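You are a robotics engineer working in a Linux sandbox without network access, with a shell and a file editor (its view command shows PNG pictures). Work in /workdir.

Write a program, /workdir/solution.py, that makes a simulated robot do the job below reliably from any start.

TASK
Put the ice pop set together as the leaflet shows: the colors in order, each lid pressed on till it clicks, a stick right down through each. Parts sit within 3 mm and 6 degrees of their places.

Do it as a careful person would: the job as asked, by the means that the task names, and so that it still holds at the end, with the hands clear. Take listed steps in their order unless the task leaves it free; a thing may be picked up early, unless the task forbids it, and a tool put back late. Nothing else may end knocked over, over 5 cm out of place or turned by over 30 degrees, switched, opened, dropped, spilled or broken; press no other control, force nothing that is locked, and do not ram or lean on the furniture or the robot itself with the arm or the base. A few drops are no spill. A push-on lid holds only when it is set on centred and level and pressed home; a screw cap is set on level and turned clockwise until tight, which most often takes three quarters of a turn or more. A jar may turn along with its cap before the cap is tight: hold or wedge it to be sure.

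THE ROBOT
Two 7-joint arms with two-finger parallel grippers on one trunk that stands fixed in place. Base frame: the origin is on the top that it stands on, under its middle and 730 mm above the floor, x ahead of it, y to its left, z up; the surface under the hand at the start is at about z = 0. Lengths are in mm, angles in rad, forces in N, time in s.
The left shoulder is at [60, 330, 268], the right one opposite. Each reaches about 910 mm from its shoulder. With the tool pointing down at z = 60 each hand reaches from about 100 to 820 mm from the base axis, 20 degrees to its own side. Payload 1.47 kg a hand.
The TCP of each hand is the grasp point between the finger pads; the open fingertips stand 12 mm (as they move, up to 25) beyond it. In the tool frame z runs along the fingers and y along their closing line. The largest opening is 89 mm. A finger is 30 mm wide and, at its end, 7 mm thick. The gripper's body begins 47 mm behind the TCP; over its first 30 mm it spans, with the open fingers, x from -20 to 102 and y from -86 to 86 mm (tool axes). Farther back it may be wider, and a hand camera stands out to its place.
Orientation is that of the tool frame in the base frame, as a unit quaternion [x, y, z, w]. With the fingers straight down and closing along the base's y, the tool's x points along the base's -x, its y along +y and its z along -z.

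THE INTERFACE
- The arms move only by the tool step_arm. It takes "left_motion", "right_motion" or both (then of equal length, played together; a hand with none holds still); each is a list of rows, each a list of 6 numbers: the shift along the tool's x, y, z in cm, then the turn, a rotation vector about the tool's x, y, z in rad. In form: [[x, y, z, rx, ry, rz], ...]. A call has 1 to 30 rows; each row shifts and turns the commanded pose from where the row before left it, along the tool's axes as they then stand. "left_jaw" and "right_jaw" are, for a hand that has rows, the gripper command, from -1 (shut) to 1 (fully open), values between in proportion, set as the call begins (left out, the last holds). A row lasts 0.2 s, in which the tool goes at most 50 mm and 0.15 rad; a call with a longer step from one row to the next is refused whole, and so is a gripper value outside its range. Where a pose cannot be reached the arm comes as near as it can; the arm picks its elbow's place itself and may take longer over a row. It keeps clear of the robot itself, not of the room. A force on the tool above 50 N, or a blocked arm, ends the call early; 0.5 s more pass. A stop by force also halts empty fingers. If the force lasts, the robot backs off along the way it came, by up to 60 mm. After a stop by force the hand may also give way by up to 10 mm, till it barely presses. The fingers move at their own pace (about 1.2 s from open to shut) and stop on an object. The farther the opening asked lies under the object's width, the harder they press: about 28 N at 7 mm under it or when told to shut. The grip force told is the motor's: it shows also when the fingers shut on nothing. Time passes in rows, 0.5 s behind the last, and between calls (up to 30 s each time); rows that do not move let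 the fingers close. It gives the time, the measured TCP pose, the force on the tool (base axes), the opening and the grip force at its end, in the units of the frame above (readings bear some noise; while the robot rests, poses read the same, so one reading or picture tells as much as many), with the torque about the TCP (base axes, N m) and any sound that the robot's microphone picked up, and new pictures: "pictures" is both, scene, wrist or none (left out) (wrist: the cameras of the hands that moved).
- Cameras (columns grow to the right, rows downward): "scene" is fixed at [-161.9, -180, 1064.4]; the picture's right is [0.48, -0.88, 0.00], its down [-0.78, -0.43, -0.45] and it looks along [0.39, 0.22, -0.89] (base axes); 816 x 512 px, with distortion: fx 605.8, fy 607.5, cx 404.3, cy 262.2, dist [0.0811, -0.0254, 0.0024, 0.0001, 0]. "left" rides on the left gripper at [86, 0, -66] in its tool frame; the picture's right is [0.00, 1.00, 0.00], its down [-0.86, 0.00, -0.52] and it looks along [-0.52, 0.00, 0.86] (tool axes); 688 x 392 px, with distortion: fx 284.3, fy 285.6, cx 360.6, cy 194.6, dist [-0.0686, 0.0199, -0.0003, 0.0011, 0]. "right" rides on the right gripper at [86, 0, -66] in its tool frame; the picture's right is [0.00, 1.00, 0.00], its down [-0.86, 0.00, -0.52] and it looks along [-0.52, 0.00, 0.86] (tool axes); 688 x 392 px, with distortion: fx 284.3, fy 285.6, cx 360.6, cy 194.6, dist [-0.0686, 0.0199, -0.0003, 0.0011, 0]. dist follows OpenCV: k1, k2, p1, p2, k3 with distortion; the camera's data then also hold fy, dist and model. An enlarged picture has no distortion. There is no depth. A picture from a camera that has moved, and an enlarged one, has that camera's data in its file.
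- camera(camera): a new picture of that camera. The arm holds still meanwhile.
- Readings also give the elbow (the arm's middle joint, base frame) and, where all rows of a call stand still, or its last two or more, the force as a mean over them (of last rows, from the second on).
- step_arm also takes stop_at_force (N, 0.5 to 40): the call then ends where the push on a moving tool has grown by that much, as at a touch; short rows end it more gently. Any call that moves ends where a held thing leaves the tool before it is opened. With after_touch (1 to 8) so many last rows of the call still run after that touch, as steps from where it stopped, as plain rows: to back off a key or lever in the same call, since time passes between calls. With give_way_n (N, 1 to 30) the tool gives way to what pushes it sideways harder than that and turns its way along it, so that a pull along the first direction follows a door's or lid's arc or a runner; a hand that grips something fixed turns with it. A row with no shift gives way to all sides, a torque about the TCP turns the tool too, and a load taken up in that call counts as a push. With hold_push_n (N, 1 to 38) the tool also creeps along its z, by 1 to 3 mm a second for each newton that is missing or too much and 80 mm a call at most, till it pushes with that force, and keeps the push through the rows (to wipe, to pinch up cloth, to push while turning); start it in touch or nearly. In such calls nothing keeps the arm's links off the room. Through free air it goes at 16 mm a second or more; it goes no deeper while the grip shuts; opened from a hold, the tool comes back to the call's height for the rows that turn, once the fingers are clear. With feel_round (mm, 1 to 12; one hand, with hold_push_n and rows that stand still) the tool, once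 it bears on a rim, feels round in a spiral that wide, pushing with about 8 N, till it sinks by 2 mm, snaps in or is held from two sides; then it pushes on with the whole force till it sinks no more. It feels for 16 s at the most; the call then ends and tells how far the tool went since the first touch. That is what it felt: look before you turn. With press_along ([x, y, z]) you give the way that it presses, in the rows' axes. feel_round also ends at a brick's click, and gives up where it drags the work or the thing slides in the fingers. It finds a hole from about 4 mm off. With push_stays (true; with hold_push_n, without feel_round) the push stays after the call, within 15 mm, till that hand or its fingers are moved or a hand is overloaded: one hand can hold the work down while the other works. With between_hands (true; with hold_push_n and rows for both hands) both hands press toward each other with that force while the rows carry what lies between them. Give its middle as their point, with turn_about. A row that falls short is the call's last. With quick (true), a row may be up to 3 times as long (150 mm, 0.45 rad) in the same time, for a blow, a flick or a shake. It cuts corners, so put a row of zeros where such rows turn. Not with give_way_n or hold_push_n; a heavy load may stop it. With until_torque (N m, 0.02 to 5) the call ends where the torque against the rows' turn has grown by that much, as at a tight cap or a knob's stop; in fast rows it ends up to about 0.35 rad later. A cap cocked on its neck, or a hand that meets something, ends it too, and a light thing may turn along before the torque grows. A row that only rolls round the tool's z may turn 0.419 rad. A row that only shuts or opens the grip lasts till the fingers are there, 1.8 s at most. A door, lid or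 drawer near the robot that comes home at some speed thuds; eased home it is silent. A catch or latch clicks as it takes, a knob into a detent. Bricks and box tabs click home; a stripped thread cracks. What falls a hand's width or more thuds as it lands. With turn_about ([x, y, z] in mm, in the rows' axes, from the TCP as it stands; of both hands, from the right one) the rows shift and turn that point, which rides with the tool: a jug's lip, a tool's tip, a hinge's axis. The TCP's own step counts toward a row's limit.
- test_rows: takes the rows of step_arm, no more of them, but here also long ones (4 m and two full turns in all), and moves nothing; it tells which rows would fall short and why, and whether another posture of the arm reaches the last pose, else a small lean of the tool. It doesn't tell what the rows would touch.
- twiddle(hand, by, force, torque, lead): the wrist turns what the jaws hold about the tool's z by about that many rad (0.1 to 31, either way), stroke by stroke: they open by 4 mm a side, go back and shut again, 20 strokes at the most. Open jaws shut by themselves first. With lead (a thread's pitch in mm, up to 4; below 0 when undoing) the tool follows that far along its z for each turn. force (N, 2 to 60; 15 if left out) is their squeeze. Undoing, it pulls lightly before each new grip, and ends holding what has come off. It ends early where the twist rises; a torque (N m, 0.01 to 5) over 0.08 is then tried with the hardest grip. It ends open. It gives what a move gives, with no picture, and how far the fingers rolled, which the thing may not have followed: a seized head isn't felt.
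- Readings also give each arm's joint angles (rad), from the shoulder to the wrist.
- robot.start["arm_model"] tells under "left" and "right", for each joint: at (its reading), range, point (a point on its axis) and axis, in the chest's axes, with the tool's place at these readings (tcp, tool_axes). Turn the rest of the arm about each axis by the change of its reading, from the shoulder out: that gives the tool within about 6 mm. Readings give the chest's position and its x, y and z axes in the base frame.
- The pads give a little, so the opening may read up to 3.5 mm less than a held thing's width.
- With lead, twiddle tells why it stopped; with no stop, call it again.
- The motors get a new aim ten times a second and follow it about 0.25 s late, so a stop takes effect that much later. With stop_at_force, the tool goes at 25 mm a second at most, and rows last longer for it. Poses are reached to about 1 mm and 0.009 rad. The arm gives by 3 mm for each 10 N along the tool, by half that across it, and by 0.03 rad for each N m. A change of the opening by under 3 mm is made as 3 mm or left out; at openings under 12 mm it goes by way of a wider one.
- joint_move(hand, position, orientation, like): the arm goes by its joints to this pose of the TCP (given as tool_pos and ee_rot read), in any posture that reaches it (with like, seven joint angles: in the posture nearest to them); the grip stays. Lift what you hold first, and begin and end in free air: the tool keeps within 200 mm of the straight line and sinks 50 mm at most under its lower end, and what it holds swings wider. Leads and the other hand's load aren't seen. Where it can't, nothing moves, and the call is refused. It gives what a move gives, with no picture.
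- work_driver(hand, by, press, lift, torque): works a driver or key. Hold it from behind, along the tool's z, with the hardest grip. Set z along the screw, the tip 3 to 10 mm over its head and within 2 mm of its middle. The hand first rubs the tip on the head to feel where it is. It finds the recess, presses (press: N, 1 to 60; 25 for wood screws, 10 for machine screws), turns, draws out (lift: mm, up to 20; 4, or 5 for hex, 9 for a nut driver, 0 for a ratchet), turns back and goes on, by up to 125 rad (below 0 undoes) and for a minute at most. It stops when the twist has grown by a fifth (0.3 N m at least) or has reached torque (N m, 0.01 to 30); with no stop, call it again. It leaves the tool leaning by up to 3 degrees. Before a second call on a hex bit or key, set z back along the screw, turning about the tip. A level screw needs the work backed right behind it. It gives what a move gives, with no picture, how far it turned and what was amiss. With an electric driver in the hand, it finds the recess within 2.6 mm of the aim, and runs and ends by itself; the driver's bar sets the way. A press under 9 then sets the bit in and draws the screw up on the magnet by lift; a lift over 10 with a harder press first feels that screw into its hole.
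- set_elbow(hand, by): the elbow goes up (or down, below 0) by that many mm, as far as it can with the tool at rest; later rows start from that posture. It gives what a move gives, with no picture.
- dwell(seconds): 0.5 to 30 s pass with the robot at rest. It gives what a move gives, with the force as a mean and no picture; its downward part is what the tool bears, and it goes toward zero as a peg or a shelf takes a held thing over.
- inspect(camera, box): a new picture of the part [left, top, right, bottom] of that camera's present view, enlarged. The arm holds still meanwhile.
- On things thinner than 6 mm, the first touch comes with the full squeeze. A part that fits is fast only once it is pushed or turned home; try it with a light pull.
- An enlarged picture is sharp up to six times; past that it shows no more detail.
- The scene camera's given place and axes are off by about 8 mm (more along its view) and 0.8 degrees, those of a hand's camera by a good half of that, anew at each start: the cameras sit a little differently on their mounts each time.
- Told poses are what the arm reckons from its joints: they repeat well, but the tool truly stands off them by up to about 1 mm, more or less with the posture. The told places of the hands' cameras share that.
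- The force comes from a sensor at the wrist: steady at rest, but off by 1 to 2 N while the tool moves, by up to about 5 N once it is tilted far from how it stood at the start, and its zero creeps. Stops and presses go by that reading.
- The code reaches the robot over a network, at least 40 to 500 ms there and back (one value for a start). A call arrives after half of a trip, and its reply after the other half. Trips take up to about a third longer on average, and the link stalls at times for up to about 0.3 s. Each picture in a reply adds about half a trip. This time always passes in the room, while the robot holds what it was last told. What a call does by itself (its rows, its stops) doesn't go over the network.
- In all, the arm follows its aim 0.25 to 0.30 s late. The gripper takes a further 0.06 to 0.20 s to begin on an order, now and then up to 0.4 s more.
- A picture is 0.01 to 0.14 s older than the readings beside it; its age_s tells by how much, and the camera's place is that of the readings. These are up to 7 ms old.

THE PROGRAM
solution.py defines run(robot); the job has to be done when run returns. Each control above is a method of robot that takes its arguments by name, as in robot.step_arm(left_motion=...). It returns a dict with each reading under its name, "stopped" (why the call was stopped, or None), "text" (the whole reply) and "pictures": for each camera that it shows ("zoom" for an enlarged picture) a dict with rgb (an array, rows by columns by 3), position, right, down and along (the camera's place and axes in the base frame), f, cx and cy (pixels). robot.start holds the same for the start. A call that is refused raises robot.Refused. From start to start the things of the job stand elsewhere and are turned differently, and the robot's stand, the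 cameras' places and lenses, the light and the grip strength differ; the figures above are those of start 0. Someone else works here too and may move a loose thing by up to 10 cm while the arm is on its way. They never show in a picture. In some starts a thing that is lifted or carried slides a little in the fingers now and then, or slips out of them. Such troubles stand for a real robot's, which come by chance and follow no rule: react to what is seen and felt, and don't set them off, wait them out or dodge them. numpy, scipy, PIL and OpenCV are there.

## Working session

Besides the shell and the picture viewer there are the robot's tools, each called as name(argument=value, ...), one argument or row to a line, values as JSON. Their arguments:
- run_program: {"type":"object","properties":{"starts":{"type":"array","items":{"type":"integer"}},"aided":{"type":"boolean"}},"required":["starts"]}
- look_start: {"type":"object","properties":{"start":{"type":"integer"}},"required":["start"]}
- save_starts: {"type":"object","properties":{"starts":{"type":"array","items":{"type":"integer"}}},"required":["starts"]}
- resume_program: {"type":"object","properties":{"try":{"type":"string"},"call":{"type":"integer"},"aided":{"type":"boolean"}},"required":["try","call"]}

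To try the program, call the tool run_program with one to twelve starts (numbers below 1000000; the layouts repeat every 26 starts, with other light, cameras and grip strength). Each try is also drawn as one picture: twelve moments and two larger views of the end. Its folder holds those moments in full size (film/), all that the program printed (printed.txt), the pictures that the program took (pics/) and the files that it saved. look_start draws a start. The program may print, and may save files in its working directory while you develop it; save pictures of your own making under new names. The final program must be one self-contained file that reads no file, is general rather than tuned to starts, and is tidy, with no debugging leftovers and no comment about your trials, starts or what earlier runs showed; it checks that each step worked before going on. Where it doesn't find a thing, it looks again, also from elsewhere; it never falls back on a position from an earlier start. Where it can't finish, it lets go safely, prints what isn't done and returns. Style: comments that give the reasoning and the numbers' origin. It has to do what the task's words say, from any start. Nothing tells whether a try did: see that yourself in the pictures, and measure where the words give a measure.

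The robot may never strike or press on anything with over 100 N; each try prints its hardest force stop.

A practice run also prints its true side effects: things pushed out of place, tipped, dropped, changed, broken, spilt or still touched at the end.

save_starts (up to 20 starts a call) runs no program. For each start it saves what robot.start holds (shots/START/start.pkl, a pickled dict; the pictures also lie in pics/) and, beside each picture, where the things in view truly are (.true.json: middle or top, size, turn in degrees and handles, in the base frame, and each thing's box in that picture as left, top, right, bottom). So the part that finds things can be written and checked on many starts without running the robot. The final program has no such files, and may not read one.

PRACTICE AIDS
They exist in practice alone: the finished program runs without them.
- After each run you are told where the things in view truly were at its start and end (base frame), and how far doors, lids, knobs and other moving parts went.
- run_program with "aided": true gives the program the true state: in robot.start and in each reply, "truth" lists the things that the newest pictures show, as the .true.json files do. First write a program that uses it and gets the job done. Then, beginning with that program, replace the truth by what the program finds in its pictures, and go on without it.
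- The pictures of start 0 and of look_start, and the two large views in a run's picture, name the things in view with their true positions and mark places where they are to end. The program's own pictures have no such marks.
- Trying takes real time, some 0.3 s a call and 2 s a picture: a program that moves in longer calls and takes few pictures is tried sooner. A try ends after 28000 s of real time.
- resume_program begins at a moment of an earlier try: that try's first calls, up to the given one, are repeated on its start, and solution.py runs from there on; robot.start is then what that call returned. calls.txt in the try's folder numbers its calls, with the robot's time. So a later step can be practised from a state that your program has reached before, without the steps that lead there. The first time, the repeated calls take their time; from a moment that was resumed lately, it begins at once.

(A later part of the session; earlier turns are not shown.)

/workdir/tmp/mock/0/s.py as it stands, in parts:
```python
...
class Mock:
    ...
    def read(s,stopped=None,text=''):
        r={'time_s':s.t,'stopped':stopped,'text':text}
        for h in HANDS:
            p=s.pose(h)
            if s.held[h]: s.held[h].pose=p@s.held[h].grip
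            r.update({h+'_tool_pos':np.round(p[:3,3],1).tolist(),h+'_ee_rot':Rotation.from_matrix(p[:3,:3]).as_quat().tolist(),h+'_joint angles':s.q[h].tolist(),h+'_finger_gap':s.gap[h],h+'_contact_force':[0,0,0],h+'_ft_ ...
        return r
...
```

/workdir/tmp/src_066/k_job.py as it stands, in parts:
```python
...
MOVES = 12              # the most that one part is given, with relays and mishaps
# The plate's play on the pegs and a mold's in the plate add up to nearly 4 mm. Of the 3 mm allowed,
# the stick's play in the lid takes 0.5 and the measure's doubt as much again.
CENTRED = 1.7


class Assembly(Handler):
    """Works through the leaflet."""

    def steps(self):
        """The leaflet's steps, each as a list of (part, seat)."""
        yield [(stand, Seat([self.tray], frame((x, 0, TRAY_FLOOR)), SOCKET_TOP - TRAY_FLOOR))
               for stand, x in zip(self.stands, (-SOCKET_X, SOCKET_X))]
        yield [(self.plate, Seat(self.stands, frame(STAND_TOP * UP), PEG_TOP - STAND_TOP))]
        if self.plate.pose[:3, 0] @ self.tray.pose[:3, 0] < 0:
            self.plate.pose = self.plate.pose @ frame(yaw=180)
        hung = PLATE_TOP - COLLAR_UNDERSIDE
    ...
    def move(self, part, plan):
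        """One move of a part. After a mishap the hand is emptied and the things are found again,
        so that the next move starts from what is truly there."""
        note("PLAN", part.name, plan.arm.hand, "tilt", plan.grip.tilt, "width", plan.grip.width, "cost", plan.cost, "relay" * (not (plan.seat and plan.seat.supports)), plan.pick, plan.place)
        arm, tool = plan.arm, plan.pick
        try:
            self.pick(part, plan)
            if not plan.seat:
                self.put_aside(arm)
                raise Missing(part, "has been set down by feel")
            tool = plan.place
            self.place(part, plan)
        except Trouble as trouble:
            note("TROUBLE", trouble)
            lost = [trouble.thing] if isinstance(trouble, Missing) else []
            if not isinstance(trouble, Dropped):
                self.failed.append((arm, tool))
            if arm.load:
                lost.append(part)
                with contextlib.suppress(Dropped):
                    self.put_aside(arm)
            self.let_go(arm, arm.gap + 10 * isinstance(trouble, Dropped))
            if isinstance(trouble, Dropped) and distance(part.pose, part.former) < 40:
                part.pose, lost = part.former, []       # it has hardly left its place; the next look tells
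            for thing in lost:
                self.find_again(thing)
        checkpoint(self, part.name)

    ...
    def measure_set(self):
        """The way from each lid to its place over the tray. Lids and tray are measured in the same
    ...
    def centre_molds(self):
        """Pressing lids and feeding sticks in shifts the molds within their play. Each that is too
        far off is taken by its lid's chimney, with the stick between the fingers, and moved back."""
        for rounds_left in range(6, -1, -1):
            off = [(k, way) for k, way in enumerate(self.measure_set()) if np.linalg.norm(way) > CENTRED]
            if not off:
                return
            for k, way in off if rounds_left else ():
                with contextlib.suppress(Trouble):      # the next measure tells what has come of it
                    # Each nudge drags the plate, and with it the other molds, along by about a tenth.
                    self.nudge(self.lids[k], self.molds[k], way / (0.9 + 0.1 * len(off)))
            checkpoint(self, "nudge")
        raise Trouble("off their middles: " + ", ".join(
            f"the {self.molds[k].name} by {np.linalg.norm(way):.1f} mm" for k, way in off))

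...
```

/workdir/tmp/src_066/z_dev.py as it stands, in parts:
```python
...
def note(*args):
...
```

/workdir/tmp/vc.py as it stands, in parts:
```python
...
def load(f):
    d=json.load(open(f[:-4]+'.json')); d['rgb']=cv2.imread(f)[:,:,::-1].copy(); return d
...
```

```bash
cd /workdir; for d in runs/067_*; do echo $d: $(grep camera $d/calls.txt | awk '{print $1}' | tr '\n' ' '); done; cat src/f_robot.py
```

```text
runs/067_start133: 2 4 10 13 18 21 30 33 36 39
runs/067_start134: 2 4 11 14 17 20 30 36 39 42 183 186 190 289 298 306 429 432 435
runs/067_start135: 2 4 11 14 17 20 27 30 33 36
runs/067_start136: 2 4 8 11 14 17 26 29 32 35 164 173 176
runs/067_start137: 2 4 10 13 16 19 26 29 32 35 357 360 364
runs/067_start138: 2 4 10 13 16 19 26 29 32 35 179 182 186
runs/067_start139: 2 4 11 14 17 20 27 30 33 36 320 323 326
runs/067_start140: 2 4 10 13 16 19 27 30 33 36 296 305 313
runs/067_start141: 2 4 10 13 16 19 25 28 31 34
runs/067_start142: 2 4 8 11 14 17 24 28 31 34


# ---------------------------------------------------------------------------------------------
# The robot in its room: moving and taking pictures
# ---------------------------------------------------------------------------------------------

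WIDEST = 88.8           # the opening at a jaw command of 1
LOOKING_GAP = 10.0      # nearly shut fingers hide the least of the picture


class Arm:
    """One arm, as the latest readings tell it."""

    def __init__(self, hand, start, readings):
        self.hand, self.readings = hand, readings
        self.kinematics = Kinematics(start, hand)
        self.mount = np.eye(4)      # the camera's true pose in its told one
        self.view = None            # its latest wide picture
        self.load = None
        self.parked = False

    @property
    def pose(self):
        pose = frame(self.readings[self.hand + "_tool_pos"])
        pose[:3, :3] = Rotation.from_quat(self.readings[self.hand + "_ee_rot"]).as_matrix()
        return pose

    @property
    def joints(self):
        return np.array(self.readings[self.hand + "_joint angles"], float)

    @property
    def gap(self):
        return self.readings[self.hand + "_finger_gap"]

    @property
    def force(self):
        return np.array(self.readings[self.hand + "_contact_force"], float)


def rows_through(poses, stride, swing=0.1):
    """step_arm's rows along straight lines through the poses, at most stride mm and swing rad a row."""
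    rows = []
    for here, there in zip(poses, poses[1:]):
        change = inverse(here) @ there
        turn = Rotation.from_matrix(change[:3, :3]).as_rotvec()
        count = int(np.ceil(max(distance(here, there) / stride, np.linalg.norm(turn) / swing, 1e-6)))
        for k in range(count):
            shift = Rotation.from_rotvec(turn * k / count).inv().apply(change[:3, 3]) / count
            rows.append([*(shift / 10).tolist(), *(turn / count).tolist()])
    return rows


class Workplace:
    """The robot, and what it knows of the things around it."""

    def __init__(self, robot):
        self.robot = robot
        self.readings = dict(robot.start)
        self.arms = [Arm(hand, robot.start, self.readings) for hand in HANDS]
        self.fixed = MAST + [arm.kinematics.column for arm in self.arms]
        self.things = []
        self.sides = []             # of the table
        self.floor = 0.0            # the hands keep above this level
        self.at_rest = True
        self.clicked = False        # whether a click has been heard since this was last cleared

    def call(self, control, **arguments):
        try:
            self.readings.update(getattr(self.robot, control)(**arguments))
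        except self.robot.Refused as refusal:
            raise Refusal(f"{control} was refused: {refusal}") from refusal
        self.at_rest = control == "dwell"
        self.clicked |= any(sound in self.readings["text"] for sound in ("snap", "click"))
        for arm in self.arms:
            part = arm.load
            if part:
                part.pose = arm.pose @ part.grip
                if arm.gap < 1.5 or "left the tool" in (self.readings["stopped"] or ""):
                    arm.load = None
                    raise Dropped(part, "slipped out of the hand")

    @property
    def walls(self):
        """A wall rises from the table's far edge, and the robot may stand at an angle to it. So
        each edge that faces within 70 degrees of straight ahead is taken for a wall."""
        return [(normal, place) for normal, place, _ in self.sides if normal[0] > 0.34]

    def other(self, arm):
        return self.arms[arm is self.arms[0]]

    def known(self, *but):
        return [thing for thing in self.things if thing.pose is not None and thing not in but]

    def links(self, arm):
        """What this arm's camera may see of the robot."""
        other = self.other(arm)
        return MAST + arm.kinematics.links(arm.joints)[:-3] + other.kinematics.links(other.joints)

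    def room(self, arm, gap, but=(), load=(), floor=None):
        """The room for a plan; the other arm will make way, all but its column."""
        fixed = MAST + [self.other(arm).kinematics.keep_out]
        return Room(arm.kinematics, self.known(arm.load, *but) + fixed, self.walls, gap, load,
                    self.floor if floor is None else floor)

    def reach(self, arm, poses):
        """Joint angles for the poses, and which are reached. A hand swings about 450 mm wide of
        its shoulder, so it cannot get past a wall that is closer than that."""
        kin = arm.kinematics
        joints, reached = kin.solve(poses)
        for normal, place in self.walls:
            if place - kin.shoulder @ normal < 450:
                facing = np.arctan2(normal[1], normal[0]) * np.sign(kin.axes[0, 2])
                reached &= (joints[:, 0] > facing) == (arm.joints[0] + arm.joints[2] > facing)
        return joints, reached

    # Moving ------------------------------------------------------------------------------------

    def glide(self, arm, *poses, stride=35.0, gap=None, pause=0, **options):
        """Short straight moves. They count from the measured pose, so they also take up what the
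        arm lags behind its aim."""
        rows = rows_through([arm.pose, *poses], stride) + [[0.0] * 6] * pause
        if gap is not None:
            options[arm.hand + "_jaw"] = float(np.clip(2 * gap / WIDEST - 1, -1, 1))
        arm.parked = False
        for first in range(0, len(rows), 30):
            self.call("step_arm", **{arm.hand + "_motion": rows[first:first + 30]}, **options)
            if self.readings["stopped"]:
                break
        self.at_rest = pause > 1
        return not self.readings["stopped"]

    def can_glide(self, arm, *poses):
        rows = rows_through([arm.pose, *poses], np.inf, np.inf)
        reply = self.robot.test_rows(**{arm.hand + "_motion": rows[:30]})
        note("test_rows", reply["text"][:150])
        return len(rows) <= 30 and "short: row" not in reply["text"]

    def set_jaws(self, arm, gap):
        parked = arm.parked
        self.glide(arm, gap=gap, pause=1)
        arm.parked = parked

    def travel(self, arm, pose):
        """A long move, by the joints, round everything that is known."""
        kin, other = arm.kinematics, self.other(arm)
        (goal,), (reached,) = kin.solve(pose)
        load = load_balls(arm.load.shape, arm.load.grip) if arm.load else ()
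        obstacles = self.known(arm.load) + MAST + other.kinematics.links(other.joints, True)
        room = Room(kin, obstacles, self.walls, arm.gap, load, self.floor)
        arm.parked = False
        for share, attempt in ((1, 0), (1, 1), (0.5, 0), (0.5, 2), (0.5, 3)) * reached.item():
            way = room.way(arm.joints, goal, share * TRAVEL_MARGIN, attempt)
            if not way:
                continue
            # joint_move keeps near the straight line, so wide swings go in pieces.
            stops = [like for a, b in zip([arm.joints] + way, way)
                     for like in np.linspace(a, b, 2 + int(abs(b - a)[:6].max() / 1.1))[1:]]
            if all(self.turn_joints(arm, *stop) for stop in zip([*kin.forward(stops)[0][:-1], pose], stops)):
                return
        raise Blocked(f"the {arm.hand} arm finds no way to {np.round(pose[:3, 3])}")

    def turn_joints(self, arm, pose, like):
        """Tells whether it got there. Close to the robot itself joint_move refuses; rows may
        still take the same way."""
        try:
            self.call("joint_move", hand=arm.hand, position=pose[:3, 3].tolist(), like=like.tolist(),
                      orientation=Rotation.from_matrix(pose[:3, :3]).as_quat().tolist())
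        except Refusal:
            postures = np.linspace(arm.joints, like, 3 + int(abs(like - arm.joints).max() / 0.15))
            poses = [*arm.kinematics.forward(postures[1:-1])[0], pose]
            if not self.can_glide(arm, *poses):
                return False
            self.glide(arm, *poses, stride=25.0, pause=2)
        if self.readings["stopped"]:
            raise Blocked(f"the {arm.hand} arm was stopped: {self.readings['stopped']}")
        return distance(arm.pose, pose) < 10 and abs(arm.joints - like).max() < 0.7

    def park(self, arm, postures=None):
        """Swings the arm away from the work, and clear of these postures of the other arm."""
        kin, other = arm.kinematics, self.other(arm)
        postures = [other.joints] if postures is None else postures

        def spare(things):
            return Room(other.kinematics, things, [], WIDEST / 2).clearance(postures, True).min()

        if arm.parked and spare(kin.links(arm.joints, True)) > spare([kin.keep_out]) - 5:
            return
        side = np.sign(kin.shoulder[1])
        poses, joints = self.stations(arm, [
            tool_down(carry(frame(kin.shoulder * (1, 1, 0), bearing), (radius, 0, z)), bearing + 180)
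            for bearing in side * np.arange(-140, 161, 20)
            for radius, z in ((220, 540), (300, 400), (370, 400), (440, 400), (320, 560))])
        if len(poses):
            places = poses[:, :3, 3]
            # Far from the work and the other arm, but not stretched out over the table's edge.
            costs = (-np.minimum(np.linalg.norm(places[:, :2] - (300, -150 * side), axis=1), 750) / 30
                     + np.linalg.norm(places[:, :2] - kin.shoulder[:2], axis=1) / 50
                     + abs(joints - arm.joints)[:, :4].sum(1)
                     - [spare(kin.links(each, True)) for each in joints])
            for k in costs.argsort()[:3]:
                try:
                    self.travel(arm, poses[k])
                except Blocked:
                    continue
                arm.parked = True
                return
        raise Blocked(f"there is no place to park the {arm.hand} arm")

    def go(self, arm, pose, postures=None):
        """Travels there once the other arm has made way for that, or for these postures."""
        self.park(self.other(arm), arm.kinematics.solve(pose)[0] if postures is None else postures)
        self.travel(arm, pose)

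    # Looking -----------------------------------------------------------------------------------

    def settle(self):
        """A picture is older than its camera's told place, so the arm has to be still."""
        if not self.at_rest:
            self.call("dwell", seconds=0.5)

    def look(self, arm):
        self.settle()
        picture = self.robot.camera(camera=arm.hand)["pictures"][arm.hand]
        arm.view = View(picture, arm.mount, arm.gap, robot=self.links(arm), arm=arm)
        return arm.view

    def zoom(self, arm, points, margin):
        """An enlarged picture of these points and margin mm around them; None if out of view."""
        self.settle()
        wide = arm.view.from_tool(arm.pose)
        wide.remount(arm.mount)
        pixels = wide.project(points)
        border = margin * wide.scale_at(points.mean(0)) + 5
        size = np.array([wide.width, wide.height])
        low, high = np.clip([pixels.min(0) - border, pixels.max(0) + border], 0, size - 1)
        if (high - low < 12).any():
            return None
        # The enlarged picture has the wide one's shape; more than six times shows nothing new.
        half = size * np.clip(((high - low) / size).max(), 1 / 6, 1) / 2
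        middle = np.clip((low + high) / 2, half, size - half)
        window = [int(v) for v in (*np.ceil(middle - half), *np.floor(middle + half))]
        picture = self.robot.inspect(camera=arm.hand, box=window)["pictures"]["zoom"]
        return View(picture, arm.mount, arm.gap, arm.view.gray, self.links(arm), arm)

    def stations(self, arm, poses):
        """Those of the poses that the empty hand can go to with room to spare, and their joints."""
        joints, reached = self.reach(arm, poses)
        if reached.any():
            reached[reached] = self.room(arm, arm.gap).clearance(joints[reached]) > TRAVEL_MARGIN
        return np.array(poses)[reached], joints[reached]
```

```bash
cd /workdir; cat src/g_survey.py
```

```text
# ---------------------------------------------------------------------------------------------
# Finding the set
# ---------------------------------------------------------------------------------------------

HEADROOM = 330.0        # a hand this high clears the leaflet, the tallest thing on the table
RACK_TOP = 160.0        # of the sticks in the finished set
FOUND = 0.32            # support: a thing in plain view has 0.5 or more, a lit patch about 0.2
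SURE = 0.72             # support and share of the edge together; a look-alike gets up to 0.67


class Survey(Workplace):
    """Knows the parts of the set and finds them on the table."""

    def __init__(self, robot):
        super().__init__(robot)
        self.board = Thing("leaflet", BOARD, "paper")
        self.tray = Thing("tray", TRAY, "teal")
        self.block = Thing("stick block", BLOCK, "brown")
        self.plate = Thing("rack plate", PLATE, "white")
        self.stands = [Thing("stand", STAND, "white") for _ in range(2)]
        self.molds = [Thing(colour + " mold", MOLD, colour) for colour in COLOURS]
        self.lids = [Thing(colour + " lid", LID, colour) for colour in COLOURS]
        self.sticks = [Thing("stick", STICK, "wood") for _ in COLOURS]
        for k, stick in enumerate(self.sticks):
            stick.base, stick.offset = self.block, frame((STICK_PITCH * (k - 2), 0, BLOCK_HOLE_FLOOR))
        # Large things come first: once found, they no longer confuse the search for the others.
        self.things = [self.board, self.tray, self.block, *self.sticks, self.plate, *self.molds,
                       *self.lids, *self.stands]
        self.cells = grid(range(-240, 900, 60), range(-780, 781, 60), [20])     # where things may be

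    def find_everything(self):
        views = []
        for arm in self.arms:
            picture = self.robot.start["pictures"][arm.hand]
            arm.view = View(picture, arm.mount, arm.gap, robot=self.links(arm), arm=arm)
            views.append(arm.view)
        for arm in self.arms:
            self.glide(arm, shifted(arm.pose, max(HEADROOM + 30 - arm.pose[2, 3], 0) * UP), gap=LOOKING_GAP,
                       pause=5)
            views.append(self.look(arm))
        self.sides = find_table(views)
        self.floor = HEADROOM - 50      # until the leaflet is found, it might be anywhere
        interest = np.ones(len(self.cells))
        for arm in self.arms:
            views += self.look_further(interest, [arm], 4)
            self.sides = find_table(views) or self.sides
        views = views[2:]
        self.identify(views, self.things)
        self.search(views, interest, [self.board, self.tray, self.plate])
        self.floor = STICK_LENGTH + 10
        for arm in self.arms[::-1]:
            self.calibrate(arm)
        # The same pictures show more once the cameras' true places are known.
        for view in views:
            view.remount(view.arm.mount)
        for thing in self.things:
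            thing.pose = None
        self.search(views, interest, self.things)
        self.floor = 0.0

    def look_further(self, interest, arms, count=1):
        """Takes those pictures from above that show the most of the table's cells of interest,
        and lowers the interest in what they show."""
        shoulders = np.array([arm.kinematics.shoulder for arm in self.arms])
        wanted = np.linalg.norm(self.cells[:, None, :2] - shoulders[:, :2], axis=2).min(1) < 780
        wanted &= self.overhang(self.cells) == 0
        fixed = Solids(self.fixed + [self.board] * (self.board.pose is not None))
        options, shows = [], []
        for arm in arms:
            foot = arm.kinematics.shoulder * (1, 1, 0)
            bearings = np.sign(foot[1]) * np.arange(-120, 91, 15)
            poses = [tool_down(carry(frame(foot, bearing), (radius, 0, HEADROOM + 45)), bearing + turn, 31)
                     for bearing in bearings for radius in (260, 400, 540) for turn in (90, 180, 270)]
            for pose, joints in zip(*self.stations(arm, poses)):
                if pose[1, 3] * np.sign(foot[1]) > -120:      # the far side is the other arm's
                    view = arm.view.from_tool(pose)
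                    shown = unit(self.cells - view.eye)[:, 2] ** 4 * wanted
                    shown[shown < 0.1] = 0
                    shown[shown > 0] *= view.sees(self.cells[shown > 0], fixed, 50)
                    options.append((arm, pose, joints))
                    shows.append(shown)
        chosen = []
        while options and len(chosen) < count:
            chosen.append((np.array(shows) @ interest).argmax())
            interest *= 1 - 0.8 * shows[chosen[-1]]
            shows[chosen[-1]] = 0 * interest
        views = []
        for arm, pose, _ in sorted((options[k] for k in chosen),
                                   key=lambda option: abs(option[2][0] - 2.5)):
            try:
                self.go(arm, pose)
            except Blocked:
                continue
            if arm.gap > LOOKING_GAP + 5:
                self.set_jaws(arm, LOOKING_GAP)
            views.append(self.look(arm))
        return views

    def search(self, views, interest, things):
        """Looks for those of the things that have no pose, in more pictures if need be."""
        for attempt in range(7):
            # A thing in the shade never shows clearly, so less is asked once more has been seen.
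            for place in self.identify(views, things, SURE - 0.06 * attempt):
                interest += 0.3 * self.around(place)
            missing = [thing.name for thing in things if thing.pose is None]
            if not missing:
                return
            if attempt < 6:
                views += self.look_further(interest, [arm for arm in self.arms if not arm.load], 2)
        raise Trouble("not found: " + ", ".join(missing))

    def find_again(self, thing):
        """Looks for a thing that has been moved or dropped, first near where it was. One that
        stood in the tray or the block may have gone along with that."""
        interest = 0.02 + self.around(thing.middle)
        floor, self.floor = self.floor, RACK_TOP + 10
        try:
            views = self.look_further(interest, [arm for arm in self.arms if not arm.load], 3)
            for sought in filter(None, (thing.base, thing)):
                if sought is not thing and self.confirm(views, sought):
                    continue
                group = [sought] + [rider for rider in self.things if rider.base is sought]
                before = [member.pose for member in group]
                for member, pose in zip(group, before):
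                    member.pose, member.former, member.offset = None, pose, inverse(before[0]) @ pose
                try:
                    self.search(views, interest, [sought])
                    if sought.shape in FALLEN:
                        self.look_closely(sought)
                finally:
                    # What stands where it stood, in the tray or the block, keeps its finer measure.
                    moved = sought.pose is not None and (
                        (sought is thing and not thing.base) or distance(sought.pose, before[0]) > 6
                        or lean_of(sought.pose) > 10)
                    for member, pose in zip(group, before) if not moved else ():
                        member.pose = pose
                if moved:
                    sought.base, sought.seated = None, False
                    return
        finally:
            self.floor = floor

    def confirm(self, views, thing):
        """Whether the views show the thing where it is thought to be."""
        pose, share = fit(views, thing, Solids(self.known(thing)), (3, 3, 0, 0, 0, 1))
        note("confirm", thing.name, share, pose)
        return share > 0.35 and distance(pose, thing.pose) < 6

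    def look_closely(self, part):
        """Enlarged pictures from several sides tell better how a fallen part lies."""
        for arm in sorted(self.arms, key=lambda arm: np.linalg.norm(arm.kinematics.shoulder - part.middle)):
            if not arm.load and (views := self.circle(arm, part)):
                part.former, part.pose = part.pose, None
                self.identify(views, [part])
                part.pose = part.former if part.pose is None else part.pose
                return

    def in_tray(self, part):
        """Whether the part has fallen into the tray or against it."""
        return (part.shape in FALLEN and part.former is not None and not part.seated
                and Solids([self.tray]).distance(part.middle) < 30)

    def around(self, place):
        """A weight for each cell, which falls off beyond the 100 mm that things get moved by."""
        return np.exp(-(np.linalg.norm((self.cells - place)[:, :2], axis=1) / 130) ** 2)

    def overhang(self, points, margin=0.0):
        """How far the points are beyond the table's edges, less that margin; 0 over the table."""
        beyond = np.maximum(np.linalg.norm(points[..., :2], axis=-1) - 1000, 0)
        for normal, place, seen in self.sides:
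            beyond = np.maximum(beyond, points @ normal - place + (margin if seen else -300))
        return beyond

    def identify(self, views, things, sure=SURE):
        """Gives those of the things a pose that the views show well enough. Returns the places
        where they show one faintly."""
        doubtful = []
        for thing in things:
            if thing.pose is not None:
                continue
            astray = thing.former is not None and thing.shape in FALLEN
            leans = [BOARD_LEAN if thing is self.board else 0] * (thing.shape is not STICK)
            leans += FALLEN[thing.shape] if astray else []
            search = Search(views, thing, self.known(thing), self.overhang)
            guesses = [(*search.on_the_table(lean), False) for lean in leans]
            if astray:
                guesses.append((*search.anywhere(), True))
                if thing.shape is STAND:        # it also rests on its narrow side
                    guesses.append((*search.on_the_table(90, -90), False))
            lead, pose, _ = max(guesses, key=lambda guess: guess[0], default=(0, None, False))
            score, share = 0 if pose is None else search.support(pose), 0
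            if score > FOUND:
                # Between silhouettes that fit alike, the edges decide.
                close = [guess for guess in guesses if guess[1] is not None and guess[0] > lead - 0.12]
                if thing.shape in (STAND, MOLD):
                    close += [(*search.end_for_end(pose, propped), propped)
                              for _, pose, propped in close if 45 < lean_of(pose) < 135]
                fits = [(overlap, *self.refine(views, thing, pose, not propped))
                        for overlap, pose, propped in close]
                note("fits", *[x for f in fits for x in f])
                _, pose, share = max(fits, key=lambda each: each[0] + 0.25 * each[2])
            if score > FOUND and score + share > sure:
                thing.pose = pose
                note("identify", thing.name, round(score, 2), round(float(share), 2), thing.pose)
            elif score > FOUND / 2:
                note("not identified", thing.name, round(score, 2), pose)
                doubtful.append(thing.at(pose).middle)
            if thing in (self.tray, self.block) and thing.pose is not None:
                if thing.former is not None and thing.pose[:3, 0] @ thing.former[:3, 0] < 0:
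                    thing.pose = thing.pose @ frame(yaw=180)
                for rider in self.things:
                    if rider.base is thing:
                        rider.pose = thing.pose @ rider.offset
        return doubtful

    def refine(self, views, thing, pose, resting):
        """(pose, share) from the thing's edges, for a pose from its silhouette."""
        astray = thing.former is not None and thing.shape in FALLEN
        if astray and resting:
            pose = shifted(pose, -self.height_over_ground(thing, pose) * UP)
        found, others = thing.at(pose), Solids(self.known(thing))
        about = frame(found.middle, yaw_of(pose))
        turn = 3 * (bool(thing.shape.period) or astray)
        pose, share = fit(views, found, others, (4, 4, 0, 0, 0, turn), about)
        balls = load_balls(thing.shape, pose)
        alone = (Solids(others.things + self.fixed).distance(balls[:, :3]) > balls[:, 3] + 8).all()
        if astray and not (alone and resting):
            # A silhouette hardly shows whether one side rests on the tray's rim; the edges do.
            levers = carry(inverse(about) @ found.pose, thing.shape.corners)
            turns = [min(np.degrees(5 / np.linalg.norm(np.delete(levers, k, 1), axis=1).max()), 10)
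                     for k in range(3)]
            free = fit(views, found, others, (3, 3, 4, *turns), about)
            if free[1] > share + 0.12 * resting:
                pose, share = free
        if astray and ((lowest := self.height_over_ground(thing, pose)) < 0 or alone):
            pose = shifted(pose, -lowest * UP)
        return restated(thing.shape, pose), share

    def height_over_ground(self, part, pose):
        """How high the part would be, at that pose, over the table or the tray's floor."""
        corners = carry(pose, part.shape.corners)
        inside = (abs(carry(inverse(self.tray.pose), corners)) < TRAY.high - 4)[:, :2].all(1)
        return (corners[:, 2] - TRAY_FLOOR * inside).min()

    def circle(self, arm, thing):
        """Enlarged pictures of a thing, with what stands in it, from up to four unlike sides;
        none if the hand cannot get to three."""
        if arm.gap > LOOKING_GAP + 5:
            self.set_jaws(arm, LOOKING_GAP)
        group = [thing] + [rider for rider in self.things if rider.base is thing]
        corners = np.vstack([carry(member.pose, member.shape.corners) for member in group])
        poses = []
        for yaw, tilt, reach in itertools.product(range(0, 360, 20), (0, 25), (200, 260, 340)):
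            camera = tool_down((0, 0, 0), yaw, tilt) @ TOOL_TO_CAMERA
            # The fingers are below the picture's middle, so the part goes above it.
            poses.append(tool_down(corners.mean(0) - carry(camera, (0, -0.2 * reach, reach)), yaw, tilt))
        poses, joints = self.stations(arm, poses)
        others = Solids(self.known(*group) + self.fixed)
        points = carry(thing.pose, grid(*(np.linspace(low, high, 3 + int((high - low) / 35))[1:-1]
                                          for low, high in zip(thing.shape.low, thing.shape.high))))
        view = arm.view.with_gap(arm.gap)
        merit = np.array([view.from_tool(pose).sees(points, others, 8).mean() for pose in poses])
        merit = (merit > 0.6) * (merit - poses[:, 2, 3] / 1000)
        turns = Rotation.from_matrix(poses[:, :3, :3]) if len(poses) else []
        chosen, unlike = [], np.ones(len(poses))
        while len(chosen) < 4 and (merit * unlike > 0.1).any():
            chosen.append((merit * unlike).argmax())
            unlike = np.minimum(unlike, (turns * turns[int(chosen[-1])].inv()).magnitude() / np.pi)
        views = []
        for k in sorted(chosen, key=lambda k: joints[k, 6]) if len(chosen) > 2 else ():
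            try:
                self.go(arm, poses[k])
            except Blocked:
                continue
            views += filter(None, [self.zoom(arm, corners, 15)])
        return views if len(views) > 2 else []

    def calibrate(self, arm):
        """Finds where the camera truly sits, from pictures of one part from unlike sides. The
        plate's long crisp edges serve best; the tray does where the plate is hard to get at."""
        for thing in (self.plate, self.tray, self.plate, self.tray):
            if views := self.circle(arm, thing):
                pose, share, mount = fit(views, thing, Solids(self.known(thing) + self.fixed),
                                         (10, 10, 0.7, 0.1, 0.1, 2), mount=arm.mount)
                note("calibrate", arm.hand, thing.name, len(views), round(float(share), 2), pose, mount)
                if share > 0.6:
                    arm.mount, thing.pose = mount, pose
                    return
        raise Trouble(f"the {arm.hand} camera could not be calibrated")
```

```bash
cd /workdir; python tmp/sm.py 066_start130; grep -n "TROUBLE\|^PLAN\|^identify\|not identified" runs/066_start130/log.txt | tail -22 | cut -c1-220; python - <<'E'
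import pickle
S=pickle.load(open('/workdir/runs/066_start130/survey.pkl','rb')); print(S['sides'])
E
```

```text
066_start130:  cal:plate 4 0.99 cal:plate 4 0.99 survey#68 a<-15 a< rP> rM< oM> yM<-23 [#234 yellow mold DROP] yM<50~!!! yM<37~ [#320 yellow mold DROP]
  END #403 <run_path>.Dropped: the yellow mold slipped out of the hand
  END #403 <run_path>.Trouble: not found: yellow mold
   t 610.5 cpu 105
104:identify purple mold 0.74 0.56 [77.4, 75.1, 0.0, 0.0, 0.0, -0.0]
106:identify red lid 0.72 0.50 [263.1, -291.8, -0.0, -0.0, -0.0, 0.0]
108:identify orange lid 0.79 0.57 [159.9, -413.8, -0.0, -0.0, -0.0, 0.0]
110:identify yellow lid 0.81 0.51 [74.8, -198.6, -0.0, -0.0, -0.0, -0.0]
112:identify green lid 0.78 0.56 [250.3, -190.6, 0.0, -0.0, -0.0, 0.0]
114:identify purple lid 0.80 0.68 [381.4, -460.5, 0.0, 0.0, 0.0, 0.0]
116:identify stand 0.61 0.61 [362.4, 298.3, 0.0, 66.4, -0.0, 0.0]
118:identify stand 0.67 0.48 [328.5, 377.0, -0.0, 130.9, -0.0, -0.0]
120:PLAN stand left tilt -15 width 12 cost 9.96  [327.7, 376.3, 70.0, 40.9, 15.0, -180.0] [244.5, 161.3, 74.0, 5.6, 15.0, 180.0]
163:PLAN stand left tilt 0 width 12 cost 1.46  [362.4, 298.3, 66.9, -23.6, 0.0, -180.0] [274.6, -112.8, 70.9, 5.9, -0.0, 180.0]
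208:PLAN rack plate right tilt 0 width 56 cost 0.34  [405.2, 1.2, 23.1, 84.7, -0.0, -180.0] [259.7, 23.8, 95.1, 95.6, 0.0, 180.0]
264:PLAN red mold left tilt 0 width 37 cost 7.14  [448.8, 249.1, 91.7, -15.0, 0.0, -180.0] [250.6, 124.0, 111.7, -84.2, 0.0, 180.0]
310:PLAN orange mold right tilt 0 width 37 cost 5.15  [111.5, -6.7, 91.7, -0.0, 0.0, 180.0] [254.9, 75.3, 111.7, 95.7, -0.0, -180.0]
358:PLAN yellow mold left tilt -23 width 37 cost 23.90  [68.7, 195.9, 95.6, -75.0, 23.0, 180.0] [259.9, 27.0, 115.6, -84.2, 23.0, 180.0]
384:TROUBLE the yellow mold slipped out of the hand
404:identify yellow mold 0.77 0.76 [95.5, 150.2, 13.1, 103.4, 82.4, 0.0]
416:identify yellow mold 0.84 0.70 [97.2, 149.7, 13.1, 103.2, 82.4, 0.0]
418:PLAN yellow mold left tilt 50 width 43 cost 67.80 relay [87.7, 205.3, 33.8, 88.1, -48.0, -157.5] [63.4, 180.0, 34.2, 180.0, -50.0, 180.0]
471:PLAN yellow mold left tilt 37 width 43 cost 15.78 relay [52.2, 180.2, 35.4, -1.1, -37.0, 180.0] [119.3, -99.3, 70.0, -45.0, 45.4, 180.0]
493:TROUBLE the yellow mold slipped out of the hand
523:not identified yellow mold 0.17 [659.3, 293.0, 124.8, -167.9, 14.9, -140.2]
553:not identified yellow mold 0.25 [585.2, -331.6, 161.7, -169.8, 60.0, -180.0]
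[(array([1., 0., 0.]), np.float64(693.5627289095131), np.True_), (array([6.123234e-17, 1.000000e+00, 0.000000e+00]), np.float64(629.0160363881968), np.True_), (array([-1.0000000e+00,  1.2246468e-16,  0.0000000e+00]), np.float64(132.7515364275908), np.True_), (array([-1.8369702e-16, -1.0000000e+00,  0.0000000e+00]), np.float64(611.461545406132), np.True_)]
```

```bash
cd /workdir; cat src/h_planning.py
```

```text
# ---------------------------------------------------------------------------------------------
# Planning: which hand takes a part, and how
# ---------------------------------------------------------------------------------------------

CRUISE = 100.0          # fingertips and loads travel this high, above the loose parts (82 at most)
LID_TIPS_BACK = 40.0    # a lid let go on its edge at this lean settles upright; by its shape, up to 64


class Grip:
    """A way to hold a part that has that lean (and spin about its own z): where it is that wide, at
    that point of it. The fingers' lowest corner comes depth mm below the point. A tilted hand reaches
    nearer or farther, but has less of its pads on the part. With shy, the point lies that share of
    the way over to their foremost corner, which keeps them back from a column that the part stands
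    against. A fallen part is taken with the hand tilted one way and set upright with it tilted the
    other, so half its lean is the best tilt. A tight grip only lifts it out of a tight place."""

    def __init__(self, width, point, depth, tilt, yaw=0.0, lean=0.0, spin=0.0, cost=0.0, shy=0.0,
                 slant=0.0, tight=False):
        self.width, self.tilt, self.lean, self.tight = width, tilt, lean, tight
        self.opening = min(width + (8 if tight else 16), WIDEST)
        # These grips serve under the robot's shoulder, so their way up has to slant.
        self.slant = 0.7 if shy or (abs(tilt) > 40 and not lean) else slant
        self.cost = cost + abs(abs(tilt) - (0 if tight else lean / 2)) / 2 + 40 * self.slant + 10 * shy
        sin, cos = np.sin(np.radians(tilt)), np.cos(np.radians(tilt))
        # The point lies on the pads, as far from their ends as from one of their sides.
        inset = depth / (cos + abs(sin))
        across = np.sign(sin) * (15 - inset) * (1 - 2 * shy)
        self.pinch = np.array([-across, 0, fingertip_reach(width) - inset])     # in the tool frame
        rest = frame(pitch=lean) @ frame(yaw=spin)
        self.tool = (inverse(rest) @ tool_down(carry(rest, np.r_[0, 0, point][-3:]), yaw, tilt)
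                     @ frame(-self.pinch))

    def fits(self, gap):
        """The opening reads up to 3.5 mm under a held thing's width."""
        return max(self.width - 4.5, 2) < gap < self.width + 2


def way_up(tool, slant):
    """A hand's way for each mm of height, along its pads. On a slant a tilted hand also draws back."""
    ahead, across = tool[:3, 2] * (1, 1, 0), tool[:3, 1]
    way = UP - slant * ahead / max(np.linalg.norm(ahead), 0.3)
    if abs(across[2]) > 0.1:
        way -= (way @ across) * across
    return way / max(way[2], 0.3)


def grips(width, point, depth, tilts=(0, 15, -15, 23, -23, 30, -30, 45, 60), **how):
    return [Grip(width, point, depth, tilt, **how) for tilt in tilts]


# With its camera upward a hand can tilt by 65 degrees over the table, with it downward by 35.
GRIPS = {
    STAND: (grips(12, 54, 12, yaw=90) + grips(56, 57, 12, cost=6)
            + grips(12, (0, 20, 54), 9, (30, 45, 60), yaw=90, shy=1)
            + grips(12, (0, 20, 54), 9, (-30, -45), yaw=-90, shy=1)
            + grips(56, 57, 8, (30, -30, 45, -45, 60), shy=1)
            + grips(56, 50, 5.5, (0, 30, 45, 60), lean=FALLEN[STAND][0])
            + grips(56, 30, 5.5, (0, 30, 45, 60), yaw=180, lean=FALLEN[STAND][0], cost=15)
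            + grips(12, (0, -14, 50), 12, (0, 45, 60), lean=90, spin=-90)),      # on its narrow side
    PLATE: (grips(56, 5, 3.5, [0])
            + grips(56, 7.5, 3, (0, 20, -20), cost=8)               # when it lies askew on something
            + grips(56, (45, 0, 7.5), 3, (0, 20, -20), cost=30)
            # With one edge against something: by the wall between the other and the middle hole.
            + grips(9.8, (0, 23.1, 5), 3.5, [0], cost=35) + grips(9.8, (0, -23.1, 5), 3.5, [0], cost=35)),
    MOLD: (grips(37, 74, 6.5)                   # by the neck, which stays above the plate
           + grips(43, 64, 8, (30, -30, 45, -45, 60), shy=1)
           + grips(43, 64, 14, (0, 22, 37, 52), lean=FALLEN[MOLD][0])
           + grips(43, 64, 14, (0, 30, 50), yaw=180, lean=FALLEN[MOLD][0], cost=15)
           + grips(30, 20, 9, (-35, -42), yaw=180, lean=180, shy=1)),
    LID: (grips(16, 18.5, 6)                    # by the chimney; the tips press on the deck
          + grips(44.3, 10, 1.6, (30, -30), shy=0.5, cost=30)
          + grips(44.3, 6, 9, (0, 65), lean=FALLEN[LID][0])
          + grips(44.3, 6, 9, (0, -35), yaw=180, lean=FALLEN[LID][0])
          + grips(44.3, 6, 7, [20], lean=180)),
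    STICK: (grips(6, STICK_LENGTH - 15, 10, (0, 15, -15, 30, -30))
            + grips(6, STICK_LENGTH - 25, 2.2, (30, 45, 60), lean=90)
            + grips(6, STICK_LENGTH / 2, 2.2, (0, 30, 60), lean=90)),
    POP: grips(16, LID_ON_MOLD + 18.5, 6, (0, 15, -15, 23, -23, 30, -30)),      # by the lid's chimney
}


def tight_grips(lean, *holds, yaws=(0, 180), spin=0.0):
    """Tight grips for each (width, point, depth), from both sides, also for under the rack."""
    tilts = (0, 15, 30, 45, 60, -15, -30)
    return [Grip(*hold, tilt, yaw, lean, spin, slant=slant, tight=True)
            for hold, yaw, slant, tilt in itertools.product(holds, yaws, (0, 0.7, 1.5), tilts)]


# Anywhere along the part, or from end to end; an upright stand by one of its pegs; a stand on its
# narrow side and a plate on its edge by their faces.
TIGHT_GRIPS = {
    STAND: (tight_grips(FALLEN[STAND][0], (56, 4, 8), (56, 30, 6.5), (56, 62, 4.5))
            + tight_grips(FALLEN[STAND][0], (82, (0, -PEG_Y, 41), 6.2), (82, (0, PEG_Y, 41), 6.2),
                          yaws=(90, 270))
            + tight_grips(0, (7, (0, PEG_Y, 76), 6), yaws=range(0, 360, 45))
            + tight_grips(90, (12, (0, -20, 42), 8), spin=-90)),
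    PLATE: (tight_grips(0, (56, 7.5, 3), (56, (45, 0, 7.5), 3))
            + tight_grips(90, (10, (0, -22, 5), 6), (10, (45, -22, 5), 6), (10, (-45, -22, 5), 6),
                          yaws=(90, 270), spin=-90)),
    MOLD: (tight_grips(FALLEN[MOLD][0], (27.5, 6, 7), (32, 35, 7), (43, 70, 7))
           + tight_grips(FALLEN[MOLD][0], (80, 40, 6), yaws=(90, 270))
           + tight_grips(180, (27.5, 6, 7), yaws=[0])),
    LID: (tight_grips(FALLEN[LID][0], (44.3, 6, 5)) + tight_grips(180, (44.3, 6, 5), yaws=[0])
          + tight_grips(90, (LID_DECK, (-18, 0, 6), 5), yaws=(90, 270))),
    STICK: tight_grips(90, *((6, STICK_LENGTH - back, 2.2) for back in (5, 25, 45, STICK_LENGTH / 2))),
}


class Seat:
    """Where a part goes: at offset from the middle of its supports, depth mm after it enters.
    A seat without supports is a spot on the table; there it may be let go in another pose."""

    def __init__(self, supports, offset, depth=0.0, slanted=None):
        self.supports, self.offset, self.depth, self.slanted = supports, offset, depth, slanted

    @property
    def pose(self):
        if len(self.supports) == 2:
            first, second = (support.pose[:3, 3] for support in self.supports)
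            x, y, _ = second - first
            return frame((first + second) / 2, np.degrees(np.arctan2(y, x))) @ self.offset
        return self.supports[0].pose @ self.offset if self.supports else self.offset

    @property
    def release(self):
        return self.pose if self.slanted is None else self.slanted

    @property
    def rise(self):
        """From seated to the height at which the part arrives."""
        return max(CRUISE - self.pose[2, 3], self.depth + 35) if self.supports else CRUISE


def spot_for(part, place, lean):
    """A seat on the table for a part that is let go with that lean."""
    release = place @ part.shape.lying(lean)
    return Seat([], place @ part.shape.lying(0), slanted=release) if lean < 45 else Seat([], release)


# Which hand takes the part with which grip from which pose, and how the tool stands at both ends.
Plan = collections.namedtuple("Plan", "cost arm grip start pick place seat", defaults=(None, None))


class Planner(Survey):
    """Plans how a part gets to its seat."""

    def __init__(self, robot):
        super().__init__(robot)
        self.failed = []            # (arm, tool pose) that did not work

    def approach(self, arm, grip, part, pose, rise, but=(), slant=0.0):
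        """The cost and tool pose of the best way to come down on a part that lies so, of those
        that its symmetry allows."""
        tools = np.array([pose @ frame(yaw=turn) @ grip.tool
                          for turn in np.arange(0, 360, part.shape.period or 15)])
        tools = [tool for tool in tools if tool[2, 2] < -0.3 and abs(tool[2, 1]) < 0.35 + 0.37 * grip.tight
                 and not any(who is arm and distance(tool, bad) < 25 and angle_between(tool, bad) < 20
                             for who, bad in self.failed)]
        if not tools:
            return np.inf, None
        joints, reached = self.reach(arm, [shifted(tool, height * way_up(tool, slant)) for tool in tools
                                           for height in (0, 15, rise / 2, rise)])
        joints, reached = joints.reshape(-1, 4, 7), reached.reshape(-1, 4).all(1)
        reached &= abs(np.diff(joints, axis=1)).max((1, 2)) < 0.8
        if not reached.any():
            return np.inf, None
        tools, joints, kin = np.array(tools)[reached], joints[reached], arm.kinematics
        room = self.room(arm, grip.opening, [part, *but], floor=0.0)
        clear = room.clearance(joints.reshape(-1, 7), True).reshape(-1, 4)
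        if slant:
            laden = self.room(arm, grip.width, [part], load_balls(part.shape, inverse(grip.tool)), floor=0.0)
            clear[:, 2] = np.minimum(clear[:, 2], laden.clearance(joints[:, 2]))
        slack = np.minimum(joints - kin.low, kin.high - joints).min((1, 2))
        costs = (np.where(clear.min(1) > 2, np.maximum(20 - clear, 0).sum(1) / 2, np.inf)
                 + 40 * np.maximum(0.3 - slack, 0) + 20 * np.maximum(1.1 - joints[..., 3].min(1), 0)
                 + 40 * abs(tools[:, 2, 1]) + abs(joints[:, 0, 6] - arm.joints[6]) / 4)
        for k in costs.argsort()[:np.isfinite(costs).sum()]:
            # The plate is thin enough to lie between those four heights.
            between = np.linspace(joints[k, :-1], joints[k, 1:], 6)[1:-1].reshape(-1, 7)
            if clear[k].min() > 20 or room.clearance(between, True).min() > 1:
                return costs[k], tools[k]
        return np.inf, None

    def comes_free(self, part, pose, up):
        """Whether the part passes everything on that way up, but for what it stands in."""
        points = carry(pose, np.linspace(part.shape.corners, part.shape.middle, 6))
        others = [thing for thing in self.known(part) + self.fixed
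                  if Solids([thing]).distance(points, 1).min() > -4]
        gaps = Solids(others).distance(np.array([points + height * up for height in range(0, 100, 5)]), 1)
        return gaps.min() > min(gaps[0].min(), 0) - 2.5

    def ways_to(self, part, pose, tight=False):
        """The first half of a plan for each way to take the part from that pose, best first."""
        starts = [pose]
        if part.shape is STICK and lean_of(pose) > 45:      # either end may become its top
            starts.append(restated(STICK, pose, reverse=True))
        choices = GRIPS[part.shape] + TIGHT_GRIPS.get(part.shape, []) * tight
        ways = []
        for start, arm, grip in itertools.product(starts, self.arms, choices):
            if abs(lean_of(start) - grip.lean) < 75:
                cost, tool = self.approach(arm, grip, part, start, CRUISE, slant=grip.slant)
                if np.isfinite(cost) and (pose is not part.pose or part.former is None
                                          or self.comes_free(part, start, way_up(tool, grip.slant))):
                    ways.append(Plan(cost + grip.cost, arm, grip, start, tool))
        return sorted(ways, key=lambda way: way.cost)

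    def approach_seat(self, arm, grip, part, seat):
        """Like approach, for the seat. A part that lay on its side is first stood on the table, to be
        taken anew where the camera sees it well; a stick alone cannot stand. A slanting grip is a last
        resort for a seat, and so is a tilted one for a lid, which level fingertips press most evenly."""
        pressed = part.shape is LID and bool(seat.supports)
        if seat.supports and ((grip.lean and part.shape is not STICK) or (pressed and grip.width > 16)):
            return np.inf, None
        cost, tool = self.approach(arm, grip, part, seat.release, seat.rise, seat.supports * pressed)
        return cost + 80 * bool(seat.supports and grip.slant) + 60 * bool(pressed and grip.tilt), tool

    def plan(self, part, ways, seat):
        """The best plan to take the part to the seat in one of these ways; None if there is none."""
        best = None
        for way in ways:
            if not (best and best.cost < way.cost):
                cost, place = self.approach_seat(way.arm, way.grip, part, seat)
                if way.cost + cost < (best.cost if best else np.inf):
                    best = way._replace(cost=way.cost + cost, place=place, seat=seat)
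        return best

    def free_spots(self, part, lean=0.0):
        """Seats on the table with room round them, those nearest to the part and tray first."""
        spots = grid(range(-100, 640, 30), range(-660, 661, 30), [0])
        yaws = np.arange(0, 360 if lean > 10 else part.shape.period or 1, 45)
        # Its footprint is taken for a row of discs.
        half = abs(carry(part.shape.lying(lean), part.shape.corners)).max(0) * (1, 1, 0)
        radius = half[:2].min()
        spine = np.linspace(-1, 1, 1 + 2 * int(half.max() / radius))[:, None] * np.maximum(half - radius, 0)
        discs = spots[:, None, None] + [carry(frame(15 * UP, yaw), spine) for yaw in yaws]
        room = Solids(self.known(part) + self.fixed).distance(discs, radius + 70)
        for normal, place, _ in self.sides:
            room = np.minimum(room, place - discs @ normal - 30)
        room = room.min(2) - radius
        detour = sum(np.linalg.norm(spots - thing.pose[:3, 3], axis=1) for thing in (part, self.tray))
        chosen = []
        for k in np.argsort(detour / 8 - np.minimum(room.max(1), 70)):
            if room[k].max() > 25 and all(np.linalg.norm(spots[k] - spots[other]) > 60 for other in chosen):
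                chosen.append(k)
        return [spot_for(part, frame(spots[k], yaw), lean) for k in chosen[:25] for yaw in yaws[room[k] > 25]]

    def route(self, part, seat):
        """The next move toward the seat; None if there is none. Where no one grip serves both
        ends, that is a move to a free spot from which another grip, or the other hand, goes on.
        A part that cannot be set upright from where it lies is first laid down elsewhere."""
        ways = self.ways_to(part, part.pose)
        best = self.plan(part, ways, seat)
        lowest = best.cost if best else np.inf
        upright = LID_TIPS_BACK if part.shape is LID and lean_of(part.pose) > 75 else 0
        leans = [upright] * (part.shape is not STICK)
        if part.shape is STICK or lean_of(part.pose) > 10:
            leans += FALLEN[part.shape][:1]
        for lean in leans if ways else ():
            for count, stop in enumerate(self.free_spots(part, lean) if lean == upright or not best else ()):
                if lowest < 40 + 4 * count:
                    break
                goal = seat
                if lean != upright and part.shape is not STICK:
                    goal = spot_for(part, stop.pose @ inverse(part.shape.lying(lean)), upright)
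                first = self.plan(part, ways, stop)
                second = first and self.plan(part, self.ways_to(part, stop.pose), goal)
                if second and first.cost + second.cost + 30 < lowest:
                    best, lowest = first, first.cost + second.cost + 30
        return best

    def clear_away(self, thing, parts):
        """A plan that takes the thing out into the open, away from these parts, and lays it down
        as it lay or in the nearest way that it can rest; None if there is none. Where the hand
        cannot lay a fallen part down squarely, the plan has no seat, and that is left to its feel."""
        ways = self.ways_to(thing, thing.pose, tight=True)
        if not ways:
            return None
        now = lean_of(thing.pose)
        rest = min([0] + FALLEN[thing.shape], key=lambda lean: abs(lean - now))
        for lean in [rest] + [now] * int(thing.shape is not PLATE and min(now, 3 * abs(now - rest)) > 45):
            for spot in self.free_spots(thing, lean):
                if min(distance(spot.pose, part.pose) for part in parts) > 130 + thing.shape.radius:
                    if plan := self.plan(thing, ways, spot):
                        return plan
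        return ways[0] if now > 10 and thing in parts else None

    def neighbours(self, parts):
        """These parts and the loose ones near them, the nearest first."""
        nearness = {thing: min(distance(thing.pose, part.pose) for part in parts) for thing in self.known()
                    if thing.shape in FALLEN and not (thing.seated or thing.base)}
        return [thing for thing in sorted(nearness, key=nearness.get)
                if nearness[thing] < 100 + thing.shape.radius]
```

```bash
cd /workdir; cp -r src tmp/src_067; python - <<'E'
p='src/k_job.py'; s=open(p).read()
old=s[s.index("# The plate's play on the pegs"):s.index("\n\nclass Assembly")]
new='''# The plate's play on the pegs and a mold's in the plate add up to nearly 4 mm. Of the 3 mm allowed,
# the stick's play in the lid takes 0.5 and the measure's doubt 0.8, which leaves 1.7. A nudge lands
# within about 1.2 mm, so the first rounds of centring ask for that.
CENTRED = (1.2, 1.3, 1.4, 1.5, 1.6, 1.7, 1.7, 1.7)
'''
s=s.replace(old,new)
old=s[s.index("        for rounds_left in range(6, -1, -1):"):s.index("                with contextlib.suppress(Trouble):      # the next measure")]
new='''        for count, limit in enumerate(CENTRED, 1):
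            off = [(k, way) for k, way in enumerate(self.measure_set()) if np.linalg.norm(way) > limit]
            if not off:
                return
            for k, way in off if count < len(CENTRED) else ():
'''
s=s.replace(old,new)
s=s.replace('''            note("TROUBLE", trouble)
            lost =''','''            note("TROUBLE", trouble)
            print(f"Recovering: {trouble}.")
            lost =''')
open(p,'w').write(s)
E
diff tmp/src_067/k_job.py src/k_job.py; grep -n "class Trouble" -A32 src/a_geometry.py; ./build.sh tmp/main_full.py
```

```text
9,10c9,11
< # the stick's play in the lid takes 0.5 and the measure's doubt as much again.
< CENTRED = 1.7
---
> # the stick's play in the lid takes 0.5 and the measure's doubt 0.8, which leaves 1.7. A nudge lands
> # within about 1.2 mm, so the first rounds of centring ask for that.
> CENTRED = (1.2, 1.3, 1.4, 1.5, 1.6, 1.7, 1.7, 1.7)
97a99
>             print(f"Recovering: {trouble}.")
146,147c148,149
<         for rounds_left in range(6, -1, -1):
<             off = [(k, way) for k, way in enumerate(self.measure_set()) if np.linalg.norm(way) > CENTRED]
---
>         for count, limit in enumerate(CENTRED, 1):
>             off = [(k, way) for k, way in enumerate(self.measure_set()) if np.linalg.norm(way) > limit]
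150c152
<             for k, way in off if rounds_left else ():
---
>             for k, way in off if count < len(CENTRED) else ():
23:class Trouble(Exception):
24-    """A step did not work; the message says which."""
25-
26-
27-class Blocked(Trouble):
28-    """An arm did not get where it was sent."""
29-
30-
31-class Refusal(Blocked):
32-    """The robot would not take a call; nothing has moved."""
33-
34-
35-class Misfit(Trouble):
36-    """A part, still in the hand, did not go home."""
37-
38-
39-class Missing(Trouble):
40-    """A thing is not where it was last seen."""
41-
42-    def __init__(self, thing, how="is not where it was"):
43-        super().__init__(f"the {thing.name} {how}")
44-        self.thing = thing
45-
46-
47-class Dropped(Missing):
48-    """A part has left the hand."""
49-
50-
51-# ---------------------------------------------------------------------------------------------
52-# Frames
53-# ---------------------------------------------------------------------------------------------
54-
55-def frame(at=(0, 0, 0), yaw=0.0, pitch=0.0, roll=0.0):
2610 solution.py
```

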